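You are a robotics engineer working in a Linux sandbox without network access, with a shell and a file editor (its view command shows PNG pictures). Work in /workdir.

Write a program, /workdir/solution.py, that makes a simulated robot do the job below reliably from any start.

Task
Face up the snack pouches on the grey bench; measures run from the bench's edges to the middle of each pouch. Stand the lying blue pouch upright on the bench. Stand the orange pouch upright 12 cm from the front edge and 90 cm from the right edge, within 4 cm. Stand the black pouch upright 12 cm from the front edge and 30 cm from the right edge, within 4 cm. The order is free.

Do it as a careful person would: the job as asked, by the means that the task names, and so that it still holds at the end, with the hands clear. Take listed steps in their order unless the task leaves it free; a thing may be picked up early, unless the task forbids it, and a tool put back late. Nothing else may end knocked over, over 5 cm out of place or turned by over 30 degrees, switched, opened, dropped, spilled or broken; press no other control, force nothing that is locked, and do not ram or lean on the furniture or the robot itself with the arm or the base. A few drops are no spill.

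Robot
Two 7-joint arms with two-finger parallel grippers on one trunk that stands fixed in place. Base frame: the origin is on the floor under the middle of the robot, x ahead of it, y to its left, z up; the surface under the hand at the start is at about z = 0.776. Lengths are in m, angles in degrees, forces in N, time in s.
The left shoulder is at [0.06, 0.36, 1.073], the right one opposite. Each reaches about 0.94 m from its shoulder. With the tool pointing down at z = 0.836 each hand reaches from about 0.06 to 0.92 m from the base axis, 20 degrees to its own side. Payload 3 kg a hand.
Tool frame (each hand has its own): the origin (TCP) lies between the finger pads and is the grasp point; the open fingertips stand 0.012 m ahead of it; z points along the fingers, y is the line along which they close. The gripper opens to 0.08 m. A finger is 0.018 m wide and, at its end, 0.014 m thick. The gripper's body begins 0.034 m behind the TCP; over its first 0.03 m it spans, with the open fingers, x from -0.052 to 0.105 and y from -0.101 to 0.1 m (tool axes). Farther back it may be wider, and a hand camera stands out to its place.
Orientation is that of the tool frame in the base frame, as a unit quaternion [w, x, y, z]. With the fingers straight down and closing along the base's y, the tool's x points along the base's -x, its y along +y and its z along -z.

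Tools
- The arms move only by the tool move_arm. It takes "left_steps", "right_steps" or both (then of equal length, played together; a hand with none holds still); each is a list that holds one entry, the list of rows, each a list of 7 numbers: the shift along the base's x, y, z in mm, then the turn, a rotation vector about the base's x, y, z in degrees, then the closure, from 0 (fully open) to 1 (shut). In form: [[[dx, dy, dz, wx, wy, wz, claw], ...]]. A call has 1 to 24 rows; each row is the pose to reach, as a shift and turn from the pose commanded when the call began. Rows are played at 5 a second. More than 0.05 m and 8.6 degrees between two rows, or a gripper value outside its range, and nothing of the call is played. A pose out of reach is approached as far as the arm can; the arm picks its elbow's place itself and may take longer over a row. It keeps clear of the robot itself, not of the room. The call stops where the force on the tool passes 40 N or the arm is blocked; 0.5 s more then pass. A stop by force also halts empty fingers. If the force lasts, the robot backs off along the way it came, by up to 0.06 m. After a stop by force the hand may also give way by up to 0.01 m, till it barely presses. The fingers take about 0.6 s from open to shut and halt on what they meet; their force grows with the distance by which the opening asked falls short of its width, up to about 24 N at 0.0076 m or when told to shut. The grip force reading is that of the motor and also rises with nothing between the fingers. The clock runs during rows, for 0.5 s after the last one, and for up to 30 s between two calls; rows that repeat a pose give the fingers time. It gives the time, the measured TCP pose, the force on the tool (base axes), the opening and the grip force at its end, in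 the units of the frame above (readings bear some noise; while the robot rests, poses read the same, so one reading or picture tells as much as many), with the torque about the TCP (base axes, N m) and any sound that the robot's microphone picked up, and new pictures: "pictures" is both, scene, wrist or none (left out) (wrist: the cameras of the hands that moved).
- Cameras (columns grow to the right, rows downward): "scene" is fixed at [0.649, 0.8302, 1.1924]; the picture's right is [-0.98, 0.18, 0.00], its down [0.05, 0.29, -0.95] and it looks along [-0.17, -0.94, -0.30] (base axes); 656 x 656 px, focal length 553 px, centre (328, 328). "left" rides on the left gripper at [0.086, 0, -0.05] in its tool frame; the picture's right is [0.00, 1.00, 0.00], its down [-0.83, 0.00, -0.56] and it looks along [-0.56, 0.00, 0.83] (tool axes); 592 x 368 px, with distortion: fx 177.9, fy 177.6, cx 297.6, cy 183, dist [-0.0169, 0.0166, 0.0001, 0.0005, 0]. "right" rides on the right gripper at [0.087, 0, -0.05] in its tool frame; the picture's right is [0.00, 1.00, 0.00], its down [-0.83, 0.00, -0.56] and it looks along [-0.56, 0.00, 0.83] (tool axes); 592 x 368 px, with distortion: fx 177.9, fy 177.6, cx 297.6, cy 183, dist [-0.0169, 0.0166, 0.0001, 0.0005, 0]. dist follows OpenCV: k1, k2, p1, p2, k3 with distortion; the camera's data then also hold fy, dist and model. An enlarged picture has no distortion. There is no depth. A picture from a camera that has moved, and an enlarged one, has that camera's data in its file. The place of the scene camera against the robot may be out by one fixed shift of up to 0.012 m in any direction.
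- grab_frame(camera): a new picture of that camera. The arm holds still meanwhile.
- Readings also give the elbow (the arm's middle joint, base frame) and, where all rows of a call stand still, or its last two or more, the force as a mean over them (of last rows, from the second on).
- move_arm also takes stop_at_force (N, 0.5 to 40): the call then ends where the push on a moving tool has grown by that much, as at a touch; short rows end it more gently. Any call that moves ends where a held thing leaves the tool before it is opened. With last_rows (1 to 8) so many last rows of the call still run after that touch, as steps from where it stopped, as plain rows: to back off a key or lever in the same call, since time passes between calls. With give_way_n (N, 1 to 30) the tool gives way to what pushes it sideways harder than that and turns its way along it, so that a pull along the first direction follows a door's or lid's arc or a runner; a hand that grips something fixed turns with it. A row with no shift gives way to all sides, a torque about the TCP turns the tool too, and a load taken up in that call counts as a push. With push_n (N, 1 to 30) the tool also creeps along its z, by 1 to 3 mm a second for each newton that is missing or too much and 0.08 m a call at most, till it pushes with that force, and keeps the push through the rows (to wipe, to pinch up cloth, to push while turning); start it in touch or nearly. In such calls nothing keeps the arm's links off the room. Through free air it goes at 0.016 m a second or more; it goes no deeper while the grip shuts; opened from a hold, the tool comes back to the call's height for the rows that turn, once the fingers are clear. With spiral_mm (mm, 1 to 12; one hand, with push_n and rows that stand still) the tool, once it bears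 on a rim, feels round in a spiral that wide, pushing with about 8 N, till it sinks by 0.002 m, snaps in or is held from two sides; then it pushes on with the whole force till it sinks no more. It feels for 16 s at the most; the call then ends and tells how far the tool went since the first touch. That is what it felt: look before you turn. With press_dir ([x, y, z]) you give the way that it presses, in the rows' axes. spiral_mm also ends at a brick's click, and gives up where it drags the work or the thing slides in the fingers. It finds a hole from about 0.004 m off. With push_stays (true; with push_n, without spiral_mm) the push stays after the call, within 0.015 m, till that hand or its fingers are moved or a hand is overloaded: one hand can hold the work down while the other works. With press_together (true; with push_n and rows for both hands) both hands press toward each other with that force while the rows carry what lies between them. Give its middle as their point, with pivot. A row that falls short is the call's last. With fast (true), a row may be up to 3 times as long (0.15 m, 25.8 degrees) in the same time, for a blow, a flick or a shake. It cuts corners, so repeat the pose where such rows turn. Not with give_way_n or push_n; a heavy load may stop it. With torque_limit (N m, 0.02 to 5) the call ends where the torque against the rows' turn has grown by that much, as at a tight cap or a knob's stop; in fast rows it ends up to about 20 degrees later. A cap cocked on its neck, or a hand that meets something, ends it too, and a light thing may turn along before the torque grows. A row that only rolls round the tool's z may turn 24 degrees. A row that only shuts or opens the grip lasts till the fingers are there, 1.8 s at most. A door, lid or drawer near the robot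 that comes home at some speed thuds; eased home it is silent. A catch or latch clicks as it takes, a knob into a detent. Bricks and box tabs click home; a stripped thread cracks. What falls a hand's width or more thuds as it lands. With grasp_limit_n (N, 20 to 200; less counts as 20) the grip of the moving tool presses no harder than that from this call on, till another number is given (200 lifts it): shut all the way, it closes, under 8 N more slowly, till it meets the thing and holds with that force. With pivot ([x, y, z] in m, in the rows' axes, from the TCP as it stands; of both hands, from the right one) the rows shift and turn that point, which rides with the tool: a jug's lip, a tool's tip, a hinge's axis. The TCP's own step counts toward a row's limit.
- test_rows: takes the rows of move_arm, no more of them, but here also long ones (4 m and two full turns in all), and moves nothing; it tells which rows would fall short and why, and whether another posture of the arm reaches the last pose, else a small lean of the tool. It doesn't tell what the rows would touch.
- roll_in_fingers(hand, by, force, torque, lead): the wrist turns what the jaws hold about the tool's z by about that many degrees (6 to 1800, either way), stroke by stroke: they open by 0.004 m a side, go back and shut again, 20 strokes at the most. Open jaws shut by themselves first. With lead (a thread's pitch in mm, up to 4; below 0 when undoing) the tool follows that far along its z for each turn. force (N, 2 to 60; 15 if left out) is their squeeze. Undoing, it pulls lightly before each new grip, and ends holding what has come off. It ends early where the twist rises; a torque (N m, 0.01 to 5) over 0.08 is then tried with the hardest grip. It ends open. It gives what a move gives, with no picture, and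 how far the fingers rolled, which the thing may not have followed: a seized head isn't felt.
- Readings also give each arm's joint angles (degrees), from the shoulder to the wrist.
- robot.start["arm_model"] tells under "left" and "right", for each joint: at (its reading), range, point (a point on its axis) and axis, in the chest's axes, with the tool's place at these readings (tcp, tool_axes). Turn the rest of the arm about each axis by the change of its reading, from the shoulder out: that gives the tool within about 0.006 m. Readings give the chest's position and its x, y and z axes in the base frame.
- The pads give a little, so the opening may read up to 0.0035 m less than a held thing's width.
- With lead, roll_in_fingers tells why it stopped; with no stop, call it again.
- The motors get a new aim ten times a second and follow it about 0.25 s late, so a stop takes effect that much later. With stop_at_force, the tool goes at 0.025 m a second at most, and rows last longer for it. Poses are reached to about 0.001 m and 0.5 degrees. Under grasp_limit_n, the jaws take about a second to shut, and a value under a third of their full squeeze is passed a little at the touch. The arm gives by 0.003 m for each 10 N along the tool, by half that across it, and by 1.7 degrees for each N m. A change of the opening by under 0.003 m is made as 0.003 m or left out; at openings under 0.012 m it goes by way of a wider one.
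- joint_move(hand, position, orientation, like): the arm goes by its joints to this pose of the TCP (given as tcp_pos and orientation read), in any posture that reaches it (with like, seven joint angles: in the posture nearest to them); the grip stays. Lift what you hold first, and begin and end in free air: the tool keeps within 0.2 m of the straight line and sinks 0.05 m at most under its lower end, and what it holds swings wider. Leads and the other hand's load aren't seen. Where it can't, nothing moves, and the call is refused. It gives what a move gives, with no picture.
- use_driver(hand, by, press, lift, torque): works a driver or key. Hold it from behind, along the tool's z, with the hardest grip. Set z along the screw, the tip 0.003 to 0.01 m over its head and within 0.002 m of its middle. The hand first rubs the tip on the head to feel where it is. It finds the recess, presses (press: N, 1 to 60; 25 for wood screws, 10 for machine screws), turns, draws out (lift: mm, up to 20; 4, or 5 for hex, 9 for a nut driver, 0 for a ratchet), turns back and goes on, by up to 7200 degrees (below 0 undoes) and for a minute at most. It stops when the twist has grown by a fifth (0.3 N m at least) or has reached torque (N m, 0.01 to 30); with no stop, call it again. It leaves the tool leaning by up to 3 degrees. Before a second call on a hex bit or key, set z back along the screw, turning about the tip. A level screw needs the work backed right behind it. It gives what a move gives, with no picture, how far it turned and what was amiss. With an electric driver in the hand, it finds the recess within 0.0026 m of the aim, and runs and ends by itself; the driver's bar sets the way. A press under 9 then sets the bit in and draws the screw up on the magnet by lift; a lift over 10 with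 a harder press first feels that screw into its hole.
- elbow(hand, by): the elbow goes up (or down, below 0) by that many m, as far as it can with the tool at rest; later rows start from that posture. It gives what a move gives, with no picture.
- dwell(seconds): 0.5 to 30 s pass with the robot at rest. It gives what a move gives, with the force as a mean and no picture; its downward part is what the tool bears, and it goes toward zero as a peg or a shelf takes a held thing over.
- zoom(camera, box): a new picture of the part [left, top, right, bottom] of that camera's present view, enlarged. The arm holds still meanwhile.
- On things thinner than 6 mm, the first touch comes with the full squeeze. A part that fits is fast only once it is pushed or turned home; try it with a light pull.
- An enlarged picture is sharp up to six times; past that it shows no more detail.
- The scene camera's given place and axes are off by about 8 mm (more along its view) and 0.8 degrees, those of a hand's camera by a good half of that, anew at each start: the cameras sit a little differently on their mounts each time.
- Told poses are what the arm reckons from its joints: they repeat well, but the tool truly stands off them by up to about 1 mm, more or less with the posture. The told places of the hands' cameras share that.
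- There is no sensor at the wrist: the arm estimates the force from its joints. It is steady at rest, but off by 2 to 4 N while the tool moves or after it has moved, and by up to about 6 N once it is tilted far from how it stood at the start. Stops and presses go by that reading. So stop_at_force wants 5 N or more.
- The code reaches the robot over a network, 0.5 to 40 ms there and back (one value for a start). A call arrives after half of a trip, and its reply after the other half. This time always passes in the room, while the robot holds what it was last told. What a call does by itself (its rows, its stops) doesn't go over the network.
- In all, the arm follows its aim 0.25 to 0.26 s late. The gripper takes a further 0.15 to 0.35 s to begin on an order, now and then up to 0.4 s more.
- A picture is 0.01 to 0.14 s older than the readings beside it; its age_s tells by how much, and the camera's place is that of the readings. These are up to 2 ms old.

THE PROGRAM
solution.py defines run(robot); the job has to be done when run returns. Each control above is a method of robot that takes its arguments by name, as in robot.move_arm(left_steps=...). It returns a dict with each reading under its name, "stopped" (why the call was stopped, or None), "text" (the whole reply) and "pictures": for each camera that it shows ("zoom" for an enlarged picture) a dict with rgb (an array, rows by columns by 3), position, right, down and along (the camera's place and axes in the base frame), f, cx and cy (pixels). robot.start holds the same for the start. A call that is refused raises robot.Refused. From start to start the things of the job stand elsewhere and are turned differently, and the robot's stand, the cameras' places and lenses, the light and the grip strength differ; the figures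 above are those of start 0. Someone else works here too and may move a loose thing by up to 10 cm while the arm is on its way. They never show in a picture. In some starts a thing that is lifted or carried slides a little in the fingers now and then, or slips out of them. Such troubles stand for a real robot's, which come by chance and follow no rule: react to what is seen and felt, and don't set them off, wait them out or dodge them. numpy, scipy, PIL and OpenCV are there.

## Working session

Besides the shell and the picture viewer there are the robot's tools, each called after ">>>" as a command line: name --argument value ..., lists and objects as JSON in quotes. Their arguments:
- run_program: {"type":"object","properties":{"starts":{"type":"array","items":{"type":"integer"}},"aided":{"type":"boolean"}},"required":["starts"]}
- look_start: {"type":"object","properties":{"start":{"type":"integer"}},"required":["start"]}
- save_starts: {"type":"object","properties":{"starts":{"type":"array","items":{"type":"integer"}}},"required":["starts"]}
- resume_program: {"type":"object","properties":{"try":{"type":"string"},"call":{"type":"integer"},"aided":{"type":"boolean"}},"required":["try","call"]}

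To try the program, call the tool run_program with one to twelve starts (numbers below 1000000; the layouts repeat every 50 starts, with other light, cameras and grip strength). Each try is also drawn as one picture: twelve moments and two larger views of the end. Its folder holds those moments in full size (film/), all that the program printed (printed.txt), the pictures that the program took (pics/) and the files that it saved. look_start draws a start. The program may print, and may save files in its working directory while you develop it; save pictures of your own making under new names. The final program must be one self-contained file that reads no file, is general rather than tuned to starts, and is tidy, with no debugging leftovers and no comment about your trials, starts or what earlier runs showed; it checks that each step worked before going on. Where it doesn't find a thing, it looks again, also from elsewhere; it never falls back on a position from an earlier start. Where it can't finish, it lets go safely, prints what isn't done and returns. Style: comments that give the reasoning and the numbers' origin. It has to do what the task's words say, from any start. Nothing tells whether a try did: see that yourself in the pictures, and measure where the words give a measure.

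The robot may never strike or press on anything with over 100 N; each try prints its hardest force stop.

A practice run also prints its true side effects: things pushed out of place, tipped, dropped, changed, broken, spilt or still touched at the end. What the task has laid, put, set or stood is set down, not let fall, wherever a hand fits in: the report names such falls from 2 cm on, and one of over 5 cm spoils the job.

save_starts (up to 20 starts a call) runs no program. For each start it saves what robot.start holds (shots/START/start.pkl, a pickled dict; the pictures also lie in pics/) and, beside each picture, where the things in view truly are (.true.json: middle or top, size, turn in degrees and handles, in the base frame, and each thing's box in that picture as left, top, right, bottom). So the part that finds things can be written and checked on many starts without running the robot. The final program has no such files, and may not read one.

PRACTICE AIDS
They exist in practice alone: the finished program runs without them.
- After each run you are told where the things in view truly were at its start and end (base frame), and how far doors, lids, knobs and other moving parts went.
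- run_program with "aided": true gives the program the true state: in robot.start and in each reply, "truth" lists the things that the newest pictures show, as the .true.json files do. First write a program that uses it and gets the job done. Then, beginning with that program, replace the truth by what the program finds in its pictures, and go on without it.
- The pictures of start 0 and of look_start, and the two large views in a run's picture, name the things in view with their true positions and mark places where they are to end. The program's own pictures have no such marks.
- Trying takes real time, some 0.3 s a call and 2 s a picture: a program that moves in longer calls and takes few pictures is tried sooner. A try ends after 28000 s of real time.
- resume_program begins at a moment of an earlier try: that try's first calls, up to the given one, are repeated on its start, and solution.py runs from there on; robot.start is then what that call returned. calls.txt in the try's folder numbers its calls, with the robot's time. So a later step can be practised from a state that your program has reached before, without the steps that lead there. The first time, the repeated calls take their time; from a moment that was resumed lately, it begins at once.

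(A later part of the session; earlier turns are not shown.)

```bash
cd /workdir && cat dev/debug.py; cat dev/ev.sh; ls runs | tail -30
```

```text
# ======== dev logging ========
import pickle as _pk
_LOG=[]; _T=[0]; _TR=[None]; _EV=[]
def _short(t):
    o=[]
    for x in t or []:
        if 'pouch' in x['name']: o.append(f"{x['name'][:4]} {x['centre']} top {x.get('top_z',x.get('foot_top_z',[0,0])[1])}")
    return ' | '.join(o)
def _ev(*a):
    with open('events.txt','a') as f: print(f"{_T[0]:6.1f}",*a,file=f)
_note=Arm.note
def _n(self,reply):
    _note(self,reply); _T[0]=reply['t']; self.q=reply[self.side+'_joint angles']; self.F=reply[self.side+'_ft_force']; self.M=reply[self.side+'_moment']
    _ev('   ',self.side[0],np.round(self.pose,3).tolist(),'F',self.F,'w',self.opening,self.squeeze,'q',np.round(self.q).astype(int).tolist()+self.M,(reply.get('stopped') or '')[:90],_short(reply.get('truth')))
Arm.note=_n
def _look(self):
    r=self.robot.grab_frame(camera=self.side); pic=r['pictures'][self.side]
    _LOG.append(dict(tag=f"{_T[0]:.0f}s",cam=self.side,pic=pic,truth=r.get('truth'),position=self.position,quat=self.turn.as_quat(),opening=self.opening))
    _pk.dump(_LOG,open('log.pkl','wb')); _ev('look',len(_LOG)-1,self.side,_short(r.get('truth')))
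    view=View(pic,self); self.first_view=self.first_view or view
    return view
Arm.look=_look
def _ps(p): return None if p is None else f"{p.colour} {p.state} {np.round(p.xy,3).tolist()} {p.yaw:.0f} b {p.bend} fit {p.fit:.2f} sc {p.score:.3f}"
_find=find
def find(*a,**k):
    p=_find(*a,**k); _ev('find',_ps(p)); return p
def _wrap(cls,name,fmt=None):
    f=getattr(cls,name)
    if isinstance(cls.__dict__[name],staticmethod): f=(lambda f0:lambda self,*a,**k:f0(*a,**k))(f)
    def g(self,*a,**k):
        _ev('>',name)
        try: r=f(self,*a,**k)
        except Setback as e: _ev('SETBACK',name,e); raise
        if fmt: _ev('<',name,fmt(self,r,*a))
        return r
    setattr(cls,name,g)
_wrap(Job,'find_corner',lambda s,r:r)
_wrap(Job,'next_plan',lambda s,r:r and (r.arm.side,r.pouch.colour,round(r.room,3),round(r.effort,2),np.round(r.way[1],3).tolist(),np.round(r.way[-1],3).tolist()))
for _k in('survey','set_down','let_go','carry','stand_up','recover'): _wrap(Job,_k)
_wrap(Arm,'pinch'); _wrap(Arm,'reaches',lambda s,r,w:r)
_wrap(Job,'confirm'); _wrap(Job,'watch',lambda s,r,*a:_ps(r))
# usage: ev.sh DIR name-to-keep
k=${2:-none}
python3 - "$1" "$k" <<'P'
import sys,re
for l in open(sys.argv[1]+'/events.txt'):
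    l=l.rstrip()
    if 'reaches' in l or '> next_plan' in l: continue
    t=re.findall(r'((?:aloo|ratl|pudi) \[[^\]]*\] top [\d.]+)',l)
    l=re.sub(r'(?:aloo|ratl|pudi) \[[^\]]*\] top [\d.]+( \| )?','',l)
    if len(sys.argv)<4: l=re.sub(r' q \[[^]]*\]','',l)
    l=re.sub(r'(-?\d+)\.\d+, (-?\d+)\.\d+, (-?\d+)\.\d+\] F',r'\1,\2,\3] F',l).replace('np.float64','').replace(', ',',')
    print(re.sub(r' +',' ',l)[:170],*[x[5:].replace(', ',',') for x in t if x.startswith(sys.argv[2])])
P
014_start5
014_start9
015_start2
016_start2
017_start3
017_start5
017_start9
018_start1
018_start10
018_start11
018_start12
018_start13
018_start14
018_start15
018_start16
018_start4
018_start6
018_start7
018_start8
019_start15
020_start1
020_start10
020_start11
020_start12
020_start14
020_start15
020_start16
020_start4
020_start6
020_start7
```

```bash
cd /workdir && sed -n 284,486p dev/main.py
```

```text
        scores += .6 * filled  # on so coarse a grid even the right pose half misses the pouch
        for _ in range(5):
            pose = grid[scores.argmax()]
            candidates.append(climb(views, replace(pouch, xy=pose[:2], yaw=pose[2]), .012, 16))
            scores[(np.hypot(*(grid - pose)[:, :2].T) < .06) & (abs(wrap(grid[:, 2] - pose[2])) < 45)] = -np.inf
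    best = best_of(refine(views, pouch) for pouch in sorted(candidates, key=lambda pouch: -pouch.score)[:2])
    return best if best.fit > least_fit else None


# ---------------------------------------------------------------- moving

DOWN = Rotation.from_quat([0, 1, 0, 0])
# The underside of the hand's body and camera in the tool frame, and the same outline further up.
HAND = np.array([(x, y, z) for z in (-.034, -.09, -.15) for x, y in (
    (-.052, 0), (-.03, -.1), (-.03, .1), (.03, -.1), (.03, .1), (0, -.05), (0, .05),
    (.07, -.04), (.07, .04), (.115, -.03), (.115, .03))])


def hand_pose(xy, z, yaw, lean=0, toward=0):
    """Place, turn about the vertical, and the fingers' lean toward a bearing, in the turned axes.

    At yaw 0 the fingers close along y. Poses of this form can be blended without losing count of
    which way round the wrist is wound.
    """
    ahead, aside = lean * heading(toward - yaw)
    return np.array([*xy, z, yaw, aside, -ahead])


def orientation(pose):
    return about_z(pose[3]) * Rotation.from_rotvec([pose[4], pose[5], 0], degrees=True) * DOWN


def at_height(pose, z):
    return np.array([*pose[:2], z, *pose[3:]])


def subdivide(way, step, turn):
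    poses = []
    for a, b in zip(way, way[1:]):
        count = max(np.linalg.norm((b - a)[:3]) / step, np.linalg.norm((b - a)[3:]) / turn, 1)
        poses.extend(np.linspace(a, b, int(np.ceil(count)) + 1)[1:])
    return poses


class Arm:
    def __init__(self, robot, side):
        self.robot, self.side = robot, side
        self.sign = 1 if side == "left" else -1
        self.closure = 0.
        self.first_view = None
        self.load = None  # the pouch in the fingers, with its yaw counted from the hand's
        # The wrist is wound and unwound here: above the pouches and short of the rack beside them.
        self.gate = (.50, .25 * self.sign), 1.22
        self.note(robot.start)

    def note(self, reply):
        w, x, y, z = reply[f"{self.side}_orientation"]
        self.turn = Rotation.from_quat([x, y, z, w])
        self.position = np.array(reply[f"{self.side}_tcp_pos"])
        self.upward_force = reply[f"{self.side}_ft_force"][2]
        self.opening = reply[f"{self.side}_width"]
        self.squeeze = reply[f"{self.side}_grip_force"]

    @property
    def pose(self):
        upright = self.turn * DOWN.inv()
        _, _, z, w = upright.as_quat()
        yaw = wrap(np.degrees(2 * np.arctan2(z, w)) + 45 * self.sign) - 45 * self.sign
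        return np.array([*self.position, yaw, *(about_z(-yaw) * upright).as_rotvec(degrees=True)[:2]])

    @property
    def holds(self):
        return self.load is not None and self.squeeze > 5

    def yaws(self, pouch):
        """Pairs of yaws within the wrist's range: closing along the pouch's bearing now, and once it points at the robot."""
        for half_turns, full_turns in itertools.product(range(-3, 3), (-1, 0, 1)):
            first = pouch.yaw + 90 + 180 * half_turns
            last = first + wrap(180 - pouch.yaw) + 360 * full_turns
            if all(-110 < -self.sign * yaw < 205 for yaw in (first, last)):
                yield first, last

    def rows(self, poses):
        return {f"{self.side}_steps": [[
            [*map(float, (pose[:3] - self.position) * 1000),
             *map(float, (orientation(pose) * self.turn.inv()).as_rotvec(degrees=True)), self.closure]
            for pose in poses]]}

    def reaches(self, way):
        poses = subdivide([self.pose, *way], 1., 75)
        return "fall short" not in self.robot.test_rows(**self.rows(poses))["text"]

    def play(self, poses, **options):
        """Plays the poses, 24 to a call; gives the reason if the hand did not get to the end."""
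        for i in range(0, len(poses), 24):
            part = poses[i:i + 24]
            reply = self.robot.move_arm(**self.rows(part), **options)
            self.note(reply)
            if reply["stopped"]:
                return reply["stopped"]
            if (np.linalg.norm(self.position - part[-1][:3]) > .01
                    or (self.turn * orientation(part[-1]).inv()).magnitude() > np.radians(3)):
                return f"the {self.side} hand fell short"
        return None

    def follow(self, poses):
        if trouble := self.play(poses):
            raise Setback(trouble)

    def move(self, *way, step=.04):
        self.follow(subdivide([self.pose, *way], step, 7.5))

    def glide(self, pose):
        """Starts and ends softly, so that a hanging pouch doesn't swing."""
        start = self.pose
        count = int(max(np.linalg.norm((pose - start)[:3]) / .014, np.linalg.norm((pose - start)[3:]) / 5, 3)) + 1
        share = np.linspace(0, 1, count + 1)[1:, None]
        self.follow(start + (pose - start) * share ** 2 * (3 - 2 * share))

    def touch(self, pose, force):
        """Goes slowly toward the pose; tells whether something stopped the hand on the way."""
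        return bool(self.play(subdivide([self.pose, pose], .02, 7.5), stop_at_force=force))

    def grip(self, closure):
        self.closure = float(closure)
        self.play([self.pose])

    def pinch(self, colour, facing):
        """Shuts on a seal. The film yields slowly, so the full force may take some seconds to come."""
        self.load = Pouch(colour, STANDING, np.zeros(2), facing - self.pose[3])
        for _ in range(3):
            self.grip(1)
            if self.squeeze > 12 and self.opening < .004:
                return
        raise Setback("the fingers did not shut on the seal")

    def look(self):
        view = View(self.robot.grab_frame(camera=self.side)["pictures"][self.side], self)
        self.first_view = self.first_view or view
        return view

    def withdraw(self, lookout):
        """Backs off along the fingers, rises over the pouches and goes to the lookout."""
        x, shift, z, lean = lookout
        target = hand_pose((x, .24 * self.sign + shift), z, 0, lean)
        # At the end of its reach the arm can't rise straight up; then it slants toward the gate.
        for slant in (0, .3, .6):
            if np.linalg.norm(self.position - target[:3]) < .005:
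                return
            way = [self.pose]
            if self.position[2] < self.gate[1]:
                gate = hand_pose(*self.gate, self.pose[3])
                back = self.pose - [*self.turn.apply([0, 0, .04]), 0, 0, 0]
                above = at_height(back, max(back[2], HOVER_Z + .02))
                way += [back + slant * (gate - back) / 4, above + slant * (gate - above), gate]
            self.play(subdivide([*way, target], .04, 7.5))


# ---------------------------------------------------------------- the work


@dataclass
class Plan:
    arm: Arm
    pouch: Pouch
    way: list  # the hand's poses, in their order
    room: float  # the least gap to the other pouches and to the rack's side of the bench
    effort: float

    @property
    def cost(self):
        return self.effort + 150 * max(.04 - self.room, 0)


class Job:
    def __init__(self, robot):
        self.arms = [Arm(robot, "left"), Arm(robot, "right")]
        self.corner = None  # the bench's front right one
        self.views = {}
        self.pouches = {}

    def place(self, colour):
        return self.corner + PLACES[colour][:2]

    def done(self, colour):
        pouch = self.pouches.get(colour)
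        return (pouch is not None and pouch.state == STANDING
                and np.linalg.norm(pouch.xy - self.place(colour)) < PLACES[colour][2])

    def look_from(self, lookout):
        for arm in self.arms:
            arm.withdraw(lookout)
        self.views = {arm: arm.look() for arm in self.arms}
        return list(self.views.values())

    def find_corner(self):
        for lookout in (STEEP, *OBLIQUE):
            left, right = self.look_from(lookout)
            # Each camera measures the front edge below itself; the mean halves their mounting errors.
            fronts = left.edge(0, (.2, .65), (-.1, .5)), right.edge(0, (.2, .65), (-.42, .1))
            fronts = [x for x in fronts if x is not None]
            if fronts and np.ptp(fronts) < .03:
                front = np.mean(fronts)
```

```bash
cd /workdir && cp dev/main.py dev/main_v3.py && cat dev/main.py dev/debug.py > solution.py && python3 -c "import ast;ast.parse(open('solution.py').read())"
```

```text
(no output)
```

>>> run_program --starts '[0,3,7,11,17,18,19,20,21,22,23,24]' --aided true

```text
start 0: the program ran to its end; ended at 152 s after 94 calls; force stops 0; side effects: none; picture: runs/021_start0/film.png
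truly, at the start (base frame, m): aloo sev pouch middle [0.599, -0.02, 0.814], turned -90.0 degrees; filling bench top [0.8, 0.26, 0.776], turned -90.0 degrees; ratlami sev pouch middle [0.755, 0.176, 0.917], turned -165.0 degrees; pudina mix pouch middle [0.758, -0.374, 0.917], turned 61.0 degrees; lid middle [0.725, 0.465, 0.835], turned -88.0 degrees; vanilla round pack middle [0.52, 0.55, 0.798], turned -90.0 degrees; food box middle [0.725, 0.465, 0.806], turned -88.0 degrees
truly, at the end (base frame, m): aloo sev pouch middle [0.641, -0.062, 0.916]; filling bench top [0.8, 0.26, 0.776], turned -90.0 degrees; ratlami sev pouch middle [0.513, 0.319, 0.917]; pudina mix pouch middle [0.509, -0.287, 0.917]
Done: the orange pouch is standing, 12.4 cm from the front edge and 90.4 cm from the right edge.
Done: the blue pouch is standing, 24.9 cm from the front edge and 52.3 cm from the right edge.
Done: the black pouch is standing, 11.3 cm from the front edge and 30.3 cm from the right edge.

start 3: the program ran to its end; ended at 142 s after 94 calls; force stops 0; side effects: none; picture: runs/021_start3/film.png
truly, at the start (base frame, m): aloo sev pouch middle [0.649, 0.03, 0.814], turned -90.0 degrees; ratlami sev pouch middle [0.788, 0.256, 0.917], turned -55.0 degrees; pudina mix pouch middle [0.828, -0.232, 0.917], turned -131.0 degrees; lid middle [0.775, 0.515, 0.835], turned -88.0 degrees; vanilla round pack middle [0.57, 0.6, 0.798], turned -90.0 degrees; food box middle [0.775, 0.515, 0.806], turned -88.0 degrees
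truly, at the end (base frame, m): aloo sev pouch middle [0.695, 0.034, 0.916]; filling bench top [0.85, 0.31, 0.776], turned -90.0 degrees; ratlami sev pouch middle [0.566, 0.376, 0.917]; pudina mix pouch middle [0.558, -0.225, 0.917]
truly, parts that move: print key slides from 0 (shut) to 3 (open) mm: -0 at the start, -0 to -0 on the way, -0 at the end
Done: the orange pouch is standing, 12.4 cm from the front edge and 90.0 cm from the right edge.
Done: the blue pouch is standing, 25.1 cm from the front edge and 56.2 cm from the right edge.
Done: the black pouch is standing, 11.7 cm from the front edge and 30.7 cm from the right edge.

start 7: the program ran to its end; ended at 161 s after 106 calls; force stops 0; side effects: none; picture: runs/021_start7/film.png
truly, at the start (base frame, m): aloo sev pouch middle [0.649, 0.03, 0.814], turned -90.0 degrees; filling bench top [0.85, 0.31, 0.776], turned -90.0 degrees; ratlami sev pouch middle [0.713, 0.32, 0.917], turned 162.0 degrees; pudina mix pouch middle [0.825, -0.381, 0.917], turned 44.0 degrees
truly, at the end (base frame, m): aloo sev pouch middle [0.692, 0.042, 0.916]; filling bench top [0.85, 0.31, 0.776], turned -90.0 degrees; ratlami sev pouch middle [0.568, 0.374, 0.917]; pudina mix pouch middle [0.563, -0.232, 0.917]
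truly, parts that move: print key slides from 0 (shut) to 3 (open) mm: -0 at the start, -0 to -0 on the way, -0 at the end
Done: the orange pouch is standing, 12.6 cm from the front edge and 90.2 cm from the right edge.
Done: the blue pouch is standing, 25.1 cm from the front edge and 57.2 cm from the right edge.
Done: the black pouch is standing, 12.2 cm from the front edge and 29.9 cm from the right edge.

start 11: the program ran to its end; ended at 143 s after 91 calls; force stops 0; side effects: none; picture: runs/021_start11/film.png
truly, at the start (base frame, m): aloo sev pouch middle [0.649, 0.08, 0.814], turned -90.0 degrees; filling bench top [0.85, 0.36, 0.776], turned -90.0 degrees; ratlami sev pouch middle [0.713, 0.393, 0.917], turned 169.0 degrees; pudina mix pouch middle [0.836, -0.302, 0.917], turned 25.0 degrees; lid middle [0.775, 0.565, 0.835], turned -88.0 degrees; vanilla round pack middle [0.57, 0.65, 0.798], turned -90.0 degrees
truly, at the end (base frame, m): aloo sev pouch middle [0.704, 0.081, 0.916]; filling bench top [0.85, 0.36, 0.776], turned -90.0 degrees; ratlami sev pouch middle [0.573, 0.408, 0.917]; pudina mix pouch middle [0.57, -0.194, 0.917]
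truly, parts that move: print key slides from 0 (shut) to 3 (open) mm: -0 at the start, -0 to -0 on the way, -0 at the end
Done: the orange pouch is standing, 12.4 cm from the front edge and 88.9 cm from the right edge.
Done: the blue pouch is standing, 25.7 cm from the front edge and 56.8 cm from the right edge.
Done: the black pouch is standing, 13.0 cm from the front edge and 29.4 cm from the right edge.

start 17: the program ran to its end; ended at 142 s after 91 calls; force stops 0; side effects: none; picture: runs/021_start17/film.png
truly, at the start (base frame, m): aloo sev pouch middle [0.599, -0.02, 0.814], turned -90.0 degrees; filling bench top [0.8, 0.26, 0.776], turned -90.0 degrees; ratlami sev pouch middle [0.67, 0.255, 0.917], turned -16.0 degrees; pudina mix pouch middle [0.794, -0.427, 0.917], turned -41.0 degrees; lid middle [0.725, 0.465, 0.835], turned -88.0 degrees; food box middle [0.725, 0.465, 0.806], turned -88.0 degrees
truly, at the end (base frame, m): aloo sev pouch middle [0.653, 0.014, 0.916]; filling bench top [0.8, 0.26, 0.776], turned -90.0 degrees; ratlami sev pouch middle [0.52, 0.317, 0.917]; pudina mix pouch middle [0.516, -0.282, 0.917]
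truly, parts that move: print key slides from 0 (shut) to 3 (open) mm: -0 at the start, -0 to -0 on the way, -0 at the end; scanner clear key slides from 0 (shut) to 3 (open) mm: -0 at the start, -0 to -0 on the way, -0 at the end
Done: the orange pouch is standing, 12.4 cm from the front edge and 90.4 cm from the right edge.
Done: the blue pouch is standing, 25.9 cm from the front edge and 59.9 cm from the right edge.
Done: the black pouch is standing, 12.7 cm from the front edge and 30.5 cm from the right edge.

start 18: the program ran to its end; ended at 143 s after 90 calls; force stops 0; side effects: none; picture: runs/021_start18/film.png
truly, at the start (base frame, m): aloo sev pouch middle [0.599, 0.03, 0.814], turned -90.0 degrees; filling bench top [0.8, 0.31, 0.776], turned -90.0 degrees; ratlami sev pouch middle [0.716, 0.3, 0.917], turned -146.0 degrees; pudina mix pouch middle [0.763, -0.401, 0.917], turned -57.0 degrees
truly, at the end (base frame, m): aloo sev pouch middle [0.651, 0.042, 0.916]; filling bench top [0.8, 0.31, 0.776], turned -90.0 degrees; ratlami sev pouch middle [0.516, 0.364, 0.917]; pudina mix pouch middle [0.512, -0.234, 0.917]
truly, parts that move: print key slides from 0 (shut) to 3 (open) mm: -0 at the start, -0 to -0 on the way, -0 at the end
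Done: the orange pouch is standing, 12.1 cm from the front edge and 90.8 cm from the right edge.
Done: the blue pouch is standing, 26.1 cm from the front edge and 58.5 cm from the right edge.
Done: the black pouch is standing, 11.9 cm from the front edge and 30.7 cm from the right edge.

start 19: the program ran to its end; ended at 144 s after 91 calls; force stops 0; side effects: none; picture: runs/021_start19/film.png
truly, at the start (base frame, m): aloo sev pouch middle [0.549, 0.03, 0.814], turned -90.0 degrees; filling bench top [0.75, 0.31, 0.776], turned -90.0 degrees; ratlami sev pouch middle [0.632, 0.31, 0.917], turned 34.0 degrees; pudina mix pouch middle [0.73, -0.242, 0.917], turned -177.0 degrees; lid middle [0.675, 0.515, 0.835], turned -88.0 degrees; food box middle [0.675, 0.515, 0.806], turned -88.0 degrees; vanilla round pack middle [0.47, 0.6, 0.798], turned -90.0 degrees
truly, at the end (base frame, m): aloo sev pouch middle [0.6, 0.05, 0.916]; filling bench top [0.75, 0.31, 0.776], turned -90.0 degrees; ratlami sev pouch middle [0.469, 0.362, 0.917]; pudina mix pouch middle [0.464, -0.232, 0.917]
truly, parts that move: print key slides from 0 (shut) to 3 (open) mm: -0 at the start, -0 to -0 on the way, -0 at the end; scanner clear key slides from 0 (shut) to 3 (open) mm: -0 at the start, -0 to -0 on the way, -0 at the end
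Done: the orange pouch is standing, 12.0 cm from the front edge and 89.1 cm from the right edge.
Done: the blue pouch is standing, 25.1 cm from the front edge and 58.3 cm from the right edge.
Done: the black pouch is standing, 11.9 cm from the front edge and 30.3 cm from the right edge.

start 20: the program ran to its end; ended at 227 s after 155 calls; force stops 0; side effects: none; picture: runs/021_start20/film.png
truly, at the start (base frame, m): aloo sev pouch middle [0.549, 0.03, 0.814], turned -90.0 degrees; filling bench top [0.75, 0.31, 0.776], turned -90.0 degrees; ratlami sev pouch middle [0.678, 0.197, 0.917], turned 171.0 degrees; pudina mix pouch middle [0.744, -0.378, 0.917], turned -110.0 degrees; lid middle [0.675, 0.515, 0.835], turned -88.0 degrees; food box middle [0.675, 0.515, 0.806], turned -88.0 degrees
truly, at the end (base frame, m): aloo sev pouch middle [0.612, 0.024, 0.916]; filling bench top [0.75, 0.31, 0.776], turned -90.0 degrees; ratlami sev pouch middle [0.475, 0.363, 0.917]; pudina mix pouch middle [0.466, -0.245, 0.915]
Looking again: stopped in row 4 (right hand): the held thing left the tool; the commanded pose is now the measured one
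Looking again: stopped in row 2 (right hand): the held thing left the tool; the commanded pose is now the measured one
Done: the orange pouch is standing, 12.9 cm from the front edge and 90.6 cm from the right edge.
Done: the blue pouch is standing, 26.9 cm from the front edge and 56.4 cm from the right edge.
Done: the black pouch is standing, 12.4 cm from the front edge and 29.0 cm from the right edge.

start 21: the program ran to its end; ended at 151 s after 98 calls; force stops 0; side effects: none; picture: runs/021_start21/film.png
truly, at the start (base frame, m): aloo sev pouch middle [0.649, 0.08, 0.814], turned -90.0 degrees; ratlami sev pouch middle [0.768, 0.306, 0.917], turned 20.0 degrees; pudina mix pouch middle [0.815, -0.365, 0.917], turned -46.0 degrees; lid middle [0.775, 0.565, 0.835], turned -88.0 degrees; food box middle [0.775, 0.565, 0.806], turned -88.0 degrees
truly, at the end (base frame, m): aloo sev pouch middle [0.723, 0.042, 0.916]; filling bench top [0.85, 0.36, 0.776], turned -90.0 degrees; ratlami sev pouch middle [0.566, 0.421, 0.917]; pudina mix pouch middle [0.563, -0.189, 0.917]
truly, parts that move: print key slides from 0 (shut) to 3 (open) mm: -0 at the start, -0 to -0 on the way, -0 at the end
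Done: the orange pouch is standing, 12.7 cm from the front edge and 90.6 cm from the right edge.
Done: the blue pouch is standing, 28.6 cm from the front edge and 52.5 cm from the right edge.
Done: the black pouch is standing, 12.4 cm from the front edge and 29.4 cm from the right edge.

start 22: the program ran to its end; ended at 149 s after 96 calls; force stops 0; side effects: none; picture: runs/021_start22/film.png
truly, at the start (base frame, m): aloo sev pouch middle [0.599, 0.08, 0.814], turned -90.0 degrees; filling bench top [0.8, 0.36, 0.776], turned -90.0 degrees; ratlami sev pouch middle [0.676, 0.255, 0.917], turned -12.0 degrees; pudina mix pouch middle [0.782, -0.169, 0.917], turned 70.0 degrees
truly, at the end (base frame, m): aloo sev pouch middle [0.653, 0.106, 0.916]; filling bench top [0.8, 0.36, 0.776], turned -90.0 degrees; ratlami sev pouch middle [0.519, 0.418, 0.917]; pudina mix pouch middle [0.516, -0.179, 0.917]
Done: the orange pouch is standing, 12.6 cm from the front edge and 89.8 cm from the right edge.
Done: the blue pouch is standing, 26.1 cm from the front edge and 58.7 cm from the right edge.
Done: the black pouch is standing, 12.3 cm from the front edge and 30.5 cm from the right edge.

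start 23: the program ran to its end; ended at 147 s after 93 calls; force stops 0; side effects: none; picture: runs/021_start23/film.png
truly, at the start (base frame, m): aloo sev pouch middle [0.599, 0.03, 0.814], turned -90.0 degrees; filling bench top [0.8, 0.31, 0.776], turned -90.0 degrees; ratlami sev pouch middle [0.751, 0.215, 0.917], turned 168.0 degrees; pudina mix pouch middle [0.78, -0.401, 0.917], turned 70.0 degrees
truly, at the end (base frame, m): aloo sev pouch middle [0.648, 0.072, 0.916]; filling bench top [0.8, 0.31, 0.776], turned -90.0 degrees; ratlami sev pouch middle [0.515, 0.36, 0.917]; pudina mix pouch middle [0.511, -0.232, 0.917]
Done: the orange pouch is standing, 12.0 cm from the front edge and 89.5 cm from the right edge.
Done: the blue pouch is standing, 26.1 cm from the front edge and 60.5 cm from the right edge.
Done: the black pouch is standing, 11.3 cm from the front edge and 30.1 cm from the right edge.

start 24: the program ran to its end; ended at 210 s after 131 calls; force stops 0; side effects: none; picture: runs/021_start24/film.png
truly, at the start (base frame, m): aloo sev pouch middle [0.549, -0.02, 0.814], turned -90.0 degrees; filling bench top [0.75, 0.26, 0.776], turned -90.0 degrees; ratlami sev pouch middle [0.704, 0.23, 0.917], turned -163.0 degrees; pudina mix pouch middle [0.731, -0.317, 0.917], turned 69.0 degrees; lid middle [0.675, 0.465, 0.835], turned -88.0 degrees; food box middle [0.675, 0.465, 0.806], turned -88.0 degrees; vanilla round pack middle [0.47, 0.55, 0.798], turned -90.0 degrees
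truly, at the end (base frame, m): aloo sev pouch middle [0.606, 0.028, 0.916]; filling bench top [0.75, 0.26, 0.776], turned -90.0 degrees; ratlami sev pouch middle [0.474, 0.317, 0.917]; pudina mix pouch middle [0.473, -0.28, 0.917]
truly, parts that move: print key slides from 0 (shut) to 3 (open) mm: -0 at the start, -0 to -0 on the way, -0 at the end
Looking again: the blue pouch is not where it lay
Done: the orange pouch is standing, 12.8 cm from the front edge and 89.4 cm from the right edge.
Done: the blue pouch is standing, 25.7 cm from the front edge and 60.5 cm from the right edge.
Done: the black pouch is standing, 12.5 cm from the front edge and 29.9 cm from the right edge.
```

```bash
cd /workdir && bash dev/ev.sh runs/021_start20 pudi | awk '$1>100' | cut -c1-210
```

```text
 102.6 r [0.3,-0.24,1.32,-0,0,-16] F [-0.4,0.0,1.0] w 0.0597 0.1  [0.744,-0.378,0.917] top 1.058
 102.6 look 15 left  [0.744,-0.378,0.917] top 1.058
 102.6 look 16 right  [0.744,-0.378,0.917] top 1.058
 102.6 find orange standing [0.485,0.367] -180 b 0 fit 0.66 sc 0.079
 102.6 find blue standing [0.622,0.025] 179 b 0.024 fit 0.55 sc 0.075
 102.6 find black standing [0.758,-0.389] 160 b -0.012 fit 0.54 sc 0.066
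 102.6 < next_plan ('right','black',(0.105),(-3.02),[0.765,-0.391,1.028,-109.973,0.0,0.0],[0.475,-0.239,1.082,-90.0,0.0,0.0])
 102.6 > carry
 113.7 r [0.745,-0.392,1.104,-109,-0,-0] F [-0.4,1.5,0.6] w 0.0794 0.1  [0.744,-0.378,0.917] top 1.058
 114.6 r [0.764,-0.39,1.088,-109,-0,-0] F [-0.9,-0.3,-0.7] w 0.0794 0.0  [0.744,-0.378,0.917] top 1.058
 114.6 > confirm
 114.6 > watch
 114.6 look 17 left  [0.744,-0.378,0.917] top 1.058
 114.6 < watch black standing [0.752,-0.385] 157 b 0.012 fit 0.64 sc 0.030
 118.1 r [0.765,-0.391,1.029,-110,0,-0] F [-1.4,0.5,1.1] w 0.0794 0.0  [0.739,-0.378,0.917] top 1.059
 118.1 > confirm
 118.1 > watch
 118.1 look 18 left  [0.739,-0.379,0.917] top 1.058
 118.1 < watch black standing [0.75,-0.383] 156 b 0.024 fit 0.58 sc 0.027
 118.1 > pinch
 120.4 r [0.765,-0.391,1.028,-110,0,-0] F [-1.6,0.7,1.4] w 0.0015 34.8  [0.755,-0.384,0.917] top 1.061
 121.9 r [0.765,-0.391,1.082,-110,0,0] F [-0.7,1.3,0.0] w 0.0 26.6 stopped in row 4 (right hand): the held thing left the tool; the commanded pose is now the  [0.774,-0.4,0.917] top 1.059
 121.9 SETBACK carry stopped in row 4 (right hand): the held thing left the tool; the commanded pose is now the measured one
 121.9 > recover
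 121.9 > set_down
 122.6 r [0.765,-0.391,1.077,-110,0,0] F [-0.9,2.1,0.1] w 0.0 27.1  [0.773,-0.398,0.917] top 1.058
 123.3 r [0.765,-0.391,1.072,-110,0,0] F [-1.4,1.0,0.3] w 0.0 27.0  [0.773,-0.399,0.917] top 1.058
 124.1 r [0.765,-0.392,1.067,-110,0,0] F [-0.8,1.9,1.4] w 0.0 27.1  [0.774,-0.399,0.917] top 1.057
 124.8 r [0.765,-0.391,1.062,-110,0,0] F [-1.4,0.9,1.6] w 0.0 26.8  [0.776,-0.399,0.916] top 1.057
 125.6 r [0.765,-0.391,1.057,-110,0,0] F [-0.8,0.7,0.7] w 0.0 27.7  [0.777,-0.399,0.916] top 1.055
 126.3 r [0.765,-0.392,1.052,-110,0,0] F [-1.0,0.3,1.6] w 0.0 26.8  [0.777,-0.4,0.916] top 1.051
 127.1 r [0.765,-0.392,1.047,-110,0,0] F [-0.8,1.1,1.2] w 0.0 26.9  [0.778,-0.4,0.915] top 1.048
 127.8 r [0.765,-0.391,1.042,-110,0,0] F [-0.4,0.5,1.8] w 0.0 26.8  [0.78,-0.4,0.915] top 1.047
 128.6 r [0.765,-0.392,1.036,-110,0,0] F [-0.6,0.2,2.3] w 0.0 27.3  [0.779,-0.399,0.914] top 1.037
 129.3 r [0.765,-0.391,1.033,-110,0,0] F [-0.8,0.0,2.5] w 0.0 27.2  [0.779,-0.4,0.913] top 1.029
 130.1 r [0.765,-0.392,1.026,-110,0,0] F [-1.0,0.3,1.6] w 0.0 27.2  [0.779,-0.401,0.912] top 1.03
 130.8 r [0.765,-0.391,1.022,-110,0,0] F [-0.9,0.5,2.0] w 0.0 26.8  [0.779,-0.4,0.912] top 1.028
 130.8 > let_go
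 132.3 r [0.765,-0.392,1.022,-110,0,0] F [-0.4,0.4,1.0] w 0.016 0.1  [0.775,-0.399,0.914] top 1.031
 134.0 r [0.765,-0.392,1.022,-110,0,0] F [-0.5,0.5,1.0] w 0.06 0.2  [0.772,-0.398,0.914] top 1.033
 134.0 > watch
 134.0 look 19 left  [0.772,-0.398,0.914] top 1.033
 134.0 < watch black standing [0.783,-0.401] 160 b 0.024 fit 0.38 sc 0.016
 136.4 r [0.765,-0.391,1.089,-110,0,0] F [-0.9,1.1,0.5] w 0.06 0.0  [0.772,-0.398,0.914] top 1.034
 136.4 > watch
 136.4 look 20 left  [0.772,-0.398,0.914] top 1.034
 136.4 < watch black standing [0.783,-0.403] 159 b 0.024 fit 0.52 sc 0.022
 137.7 r [0.765,-0.391,1.089,-110,0,0] F [-0.7,1.2,0.8] w 0.06 0.0  [0.772,-0.398,0.914] top 1.034
 137.7 > survey
 143.0 r [0.326,-0.242,1.307,-14,0,-13] F [-1.1,-0.1,-0.9] w 0.06 0.0  [0.772,-0.398,0.914] top 1.034
 144.0 r [0.301,-0.24,1.32,0,-0,-16] F [-0.1,0.7,0.5] w 0.06 0.1  [0.772,-0.398,0.914] top 1.034
 144.0 look 21 left  [0.772,-0.398,0.914] top 1.034
 144.0 look 22 right  [0.772,-0.398,0.914] top 1.034
 144.0 find orange standing [0.484,0.367] -179 b 0 fit 0.63 sc 0.078
 144.0 find blue standing [0.624,0.025] -180 b 0.024 fit 0.53 sc 0.073
 144.0 find black standing [0.791,-0.407] 163 b 0.024 fit 0.44 sc 0.046
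 144.0 < next_plan ('right','black',(0.098),(-3.13),[0.777,-0.402,1.028,-107.189,0.0,0.0],[0.475,-0.239,1.082,-90.0,0.0,0.0])
 144.0 > carry
 154.8 r [0.756,-0.402,1.106,-107,-0,-0] F [0.8,0.8,0.4] w 0.0802 0.2  [0.772,-0.398,0.914] top 1.034
 155.7 r [0.778,-0.402,1.087,-107,-0,-0] F [0.4,0.7,0.0] w 0.0802 0.2  [0.772,-0.398,0.914] top 1.034
 155.7 > confirm
 155.7 > watch
 155.7 look 23 left  [0.772,-0.398,0.914] top 1.034
 155.7 < watch black standing [0.783,-0.403] 159 b 0.024 fit 0.51 sc 0.022
 159.2 r [0.777,-0.402,1.029,-106,0,0] F [-1.7,-0.4,0.8] w 0.0802 0.1  [0.772,-0.398,0.914] top 1.034
 159.2 > confirm
 159.2 > watch
 159.2 look 24 left  [0.772,-0.398,0.914] top 1.034
 159.2 < watch black standing [0.783,-0.403] 157 b 0.024 fit 0.47 sc 0.020
 159.2 > pinch
 161.1 r [0.777,-0.402,1.029,-106,-0,0] F [-1.3,-0.4,0.8] w 0.0019 34.9  [0.777,-0.4,0.915] top 1.037
 162.4 r [0.777,-0.402,1.082,-106,-0,0] F [-0.6,1.7,-5.0] w 0.0015 34.3  [0.774,-0.406,0.944] top 1.072
 163.0 r [0.776,-0.402,1.082,-106,0,0] F [-0.2,2.1,0.1] w 0.0 24.8 stopped in row 2 (right hand): the held thing left the tool; the commanded pose is now the  [0.759,-0.407,0.914] top 1.032
 163.0 SETBACK carry stopped in row 2 (right hand): the held thing left the tool; the commanded pose is now the measured one
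 163.0 > recover
 163.0 > set_down
 163.8 r [0.776,-0.402,1.077,-106,0,0] F [-0.7,1.9,1.0] w 0.0 25.1  [0.762,-0.408,0.914] top 1.036
 164.5 r [0.775,-0.402,1.072,-106,0,0] F [-0.7,2.2,1.4] w 0.0 25.0  [0.76,-0.407,0.915] top 1.036
 165.3 r [0.776,-0.402,1.067,-106,0,0] F [-1.3,1.7,1.8] w 0.0 25.2  [0.76,-0.407,0.915] top 1.036
 166.0 r [0.775,-0.401,1.062,-106,0,0] F [-1.4,1.3,1.9] w 0.0 24.8  [0.76,-0.407,0.915] top 1.037
 166.7 r [0.776,-0.401,1.058,-106,0,0] F [-1.8,0.6,1.8] w 0.0 24.9  [0.76,-0.407,0.915] top 1.036
 167.5 r [0.775,-0.402,1.052,-106,0,0] F [-1.0,1.3,0.9] w 0.0 25.0  [0.76,-0.407,0.915] top 1.037
 168.2 r [0.775,-0.401,1.047,-106,0,0] F [-1.0,2.2,0.3] w 0.0 25.0  [0.76,-0.407,0.915] top 1.037
 169.0 r [0.776,-0.402,1.042,-106,0,0] F [0.0,2.5,1.0] w 0.0 25.2  [0.76,-0.407,0.915] top 1.037
 169.7 r [0.776,-0.401,1.038,-106,0,0] F [0.0,2.0,1.4] w 0.0 25.1  [0.76,-0.407,0.915] top 1.037
 170.4 r [0.775,-0.402,1.032,-106,0,0] F [-0.9,2.0,1.1] w 0.0 25.6  [0.76,-0.407,0.915] top 1.037
 171.2 r [0.776,-0.401,1.028,-106,0,0] F [-0.3,1.5,1.0] w 0.0 25.2  [0.76,-0.407,0.915] top 1.037
 171.9 r [0.776,-0.402,1.022,-106,0,0] F [0.2,0.9,1.6] w 0.0 25.2  [0.759,-0.407,0.915] top 1.036
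 171.9 > let_go
 173.1 r [0.776,-0.402,1.022,-106,0,0] F [0.4,1.0,1.7] w 0.016 0.0  [0.755,-0.406,0.914] top 1.035
 174.4 r [0.776,-0.402,1.022,-106,0,0] F [0.4,0.9,1.9] w 0.0604 0.1  [0.745,-0.403,0.913] top 1.03
 174.4 > watch
 174.4 look 25 left  [0.745,-0.403,0.913] top 1.03
 174.4 < watch black standing [0.754,-0.4] 167 b 0.024 fit 0.39 sc 0.015
 176.8 r [0.776,-0.402,1.088,-106,0,0] F [-2.0,0.0,0.7] w 0.0604 0.0  [0.758,-0.407,0.915] top 1.04
 176.8 > watch
 176.8 look 26 left  [0.759,-0.407,0.915] top 1.04
 176.8 < watch black standing [0.772,-0.41] 166 b 0.024 fit 0.53 sc 0.021
 179.7 r [0.752,-0.396,1.024,-106,0,0] F [-0.8,-0.9,2.4] w 0.0604 0.2  [0.752,-0.405,0.912] top 1.025
 179.7 > watch
 179.7 look 27 left  [0.752,-0.405,0.912] top 1.025
 179.7 < watch black standing [0.762,-0.404] 166 b 0.024 fit 0.43 sc 0.017
 182.1 r [0.751,-0.396,1.09,-106,0,0] F [-1.2,-0.1,0.2] w 0.0604 0.1  [0.758,-0.407,0.915] top 1.037
 182.1 > watch
 182.1 look 28 left  [0.758,-0.407,0.915] top 1.037
 182.1 < watch black standing [0.77,-0.41] 164 b 0.024 fit 0.55 sc 0.022
 183.3 r [0.751,-0.396,1.089,-106,0,0] F [-1.4,-0.1,0.2] w 0.0604 0.0  [0.76,-0.407,0.915] top 1.039
 183.3 > survey
 188.7 r [0.314,-0.241,1.313,-6,0,-14] F [-0.3,0.8,0.3] w 0.0604 0.0  [0.759,-0.407,0.915] top 1.039
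 189.6 r [0.3,-0.24,1.32,-0,-0,-15] F [-0.9,0.4,0.4] w 0.0604 0.0  [0.759,-0.407,0.915] top 1.039
 189.6 look 29 left  [0.759,-0.407,0.915] top 1.039
 189.6 look 30 right  [0.759,-0.407,0.915] top 1.039
 189.6 find orange standing [0.485,0.367] -179 b 0 fit 0.65 sc 0.079
 189.6 find blue standing [0.624,0.025] 179 b 0.024 fit 0.55 sc 0.075
 189.6 find black standing [0.779,-0.413] 169 b 0.024 fit 0.52 sc 0.055
 189.6 < next_plan ('right','black',(0.098),(-3.19),[0.765,-0.41,1.028,-101.379,0.0,0.0],[0.475,-0.239,1.082,-90.0,0.0,0.0])
 189.6 > carry
 199.9 r [0.765,-0.409,1.09,-101,-0,0] F [-1.9,1.8,1.3] w 0.0802 0.1  [0.759,-0.407,0.915] top 1.039
 199.9 > confirm
 199.9 > watch
 199.9 look 31 left  [0.759,-0.407,0.915] top 1.039
 199.9 < watch black standing [0.771,-0.411] 164 b 0.024 fit 0.49 sc 0.020
 203.5 r [0.765,-0.41,1.028,-101,-0,-0] F [-1.1,0.0,1.5] w 0.0802 0.2  [0.758,-0.407,0.914] top 1.029
 203.5 > confirm
 203.5 > watch
 203.5 look 32 left  [0.758,-0.406,0.914] top 1.03
 203.5 < watch black standing [0.769,-0.409] 164 b 0.024 fit 0.39 sc 0.016
 203.5 > pinch
 205.4 r [0.765,-0.41,1.028,-101,-0,-0] F [-0.9,0.6,1.2] w 0.0019 35.3  [0.766,-0.409,0.914] top 1.032
 206.9 r [0.764,-0.409,1.081,-101,0,0] F [-0.3,1.0,-4.4] w 0.0008 35.1  [0.765,-0.41,0.933] top 1.086
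 212.2 r [0.476,-0.24,1.082,-100,0,-0] F [-0.8,1.3,-3.3] w 0.0008 34.5  [0.475,-0.241,0.934] top 1.087
 213.0 r [0.474,-0.238,1.082,-101,0,-0] F [-1.5,1.3,-3.6] w 0.0008 35.0  [0.473,-0.237,0.934] top 1.086
 214.3 r [0.475,-0.239,1.082,-90,-0,0] F [-1.7,1.2,-5.1] w 0.0 25.9  [0.476,-0.241,0.929] top 1.084
 214.3 > set_down
 215.1 r [0.475,-0.238,1.077,-90,-0,0] F [-0.7,1.1,-2.3] w 0.0008 35.0  [0.476,-0.235,0.929] top 1.081
 215.8 r [0.474,-0.239,1.072,-90,0,0] F [-0.4,1.3,-2.6] w 0.0008 35.2  [0.474,-0.236,0.924] top 1.076
 216.6 r [0.475,-0.239,1.068,-89,-0,0] F [0.0,0.5,-2.1] w 0.0008 35.2  [0.475,-0.237,0.921] top 1.072
 217.3 r [0.475,-0.239,1.062,-90,0,-0] F [0.2,1.5,-0.2] w 0.0008 35.2  [0.475,-0.238,0.919] top 1.066
 218.0 r [0.475,-0.239,1.057,-90,-0,0] F [-0.7,1.7,0.8] w 0.0008 34.3  [0.475,-0.24,0.917] top 1.06
 218.0 > let_go
 219.2 r [0.475,-0.239,1.057,-90,-0,0] F [-1.0,1.9,1.9] w 0.016 0.0  [0.465,-0.246,0.915] top 1.036
 220.5 r [0.475,-0.239,1.057,-90,-0,0] F [-1.0,1.4,2.1] w 0.0597 0.0  [0.467,-0.245,0.915] top 1.04
 220.5 > watch
 220.5 look 33 left  [0.467,-0.245,0.915] top 1.04
 220.5 < watch black standing [0.479,-0.245] 171 b 0.024 fit 0.57 sc 0.025
 222.5 r [0.475,-0.239,1.102,-90,-0,0] F [-0.1,1.5,0.4] w 0.0597 0.2  [0.466,-0.245,0.915] top 1.041
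 222.5 > watch
 222.5 look 34 left  [0.466,-0.245,0.915] top 1.041
 222.5 < watch black standing [0.477,-0.245] 171 b 0.024 fit 0.58 sc 0.025
 222.5 > survey
 227.2 r [0.3,-0.24,1.32,0,-0,-15] F [-0.2,-0.1,1.5] w 0.0597 0.0  [0.466,-0.245,0.915] top 1.041
 227.2 look 35 left  [0.466,-0.245,0.915] top 1.041
 227.2 look 36 right  [0.466,-0.245,0.915] top 1.041
 227.2 find orange standing [0.484,0.367] -179 b 0 fit 0.65 sc 0.079
 227.2 find blue standing [0.624,0.025] 179 b 0.024 fit 0.55 sc 0.075
 227.2 find black standing [0.479,-0.249] 173 b 0.024 fit 0.53 sc 0.060
 227.2 < next_plan None
```

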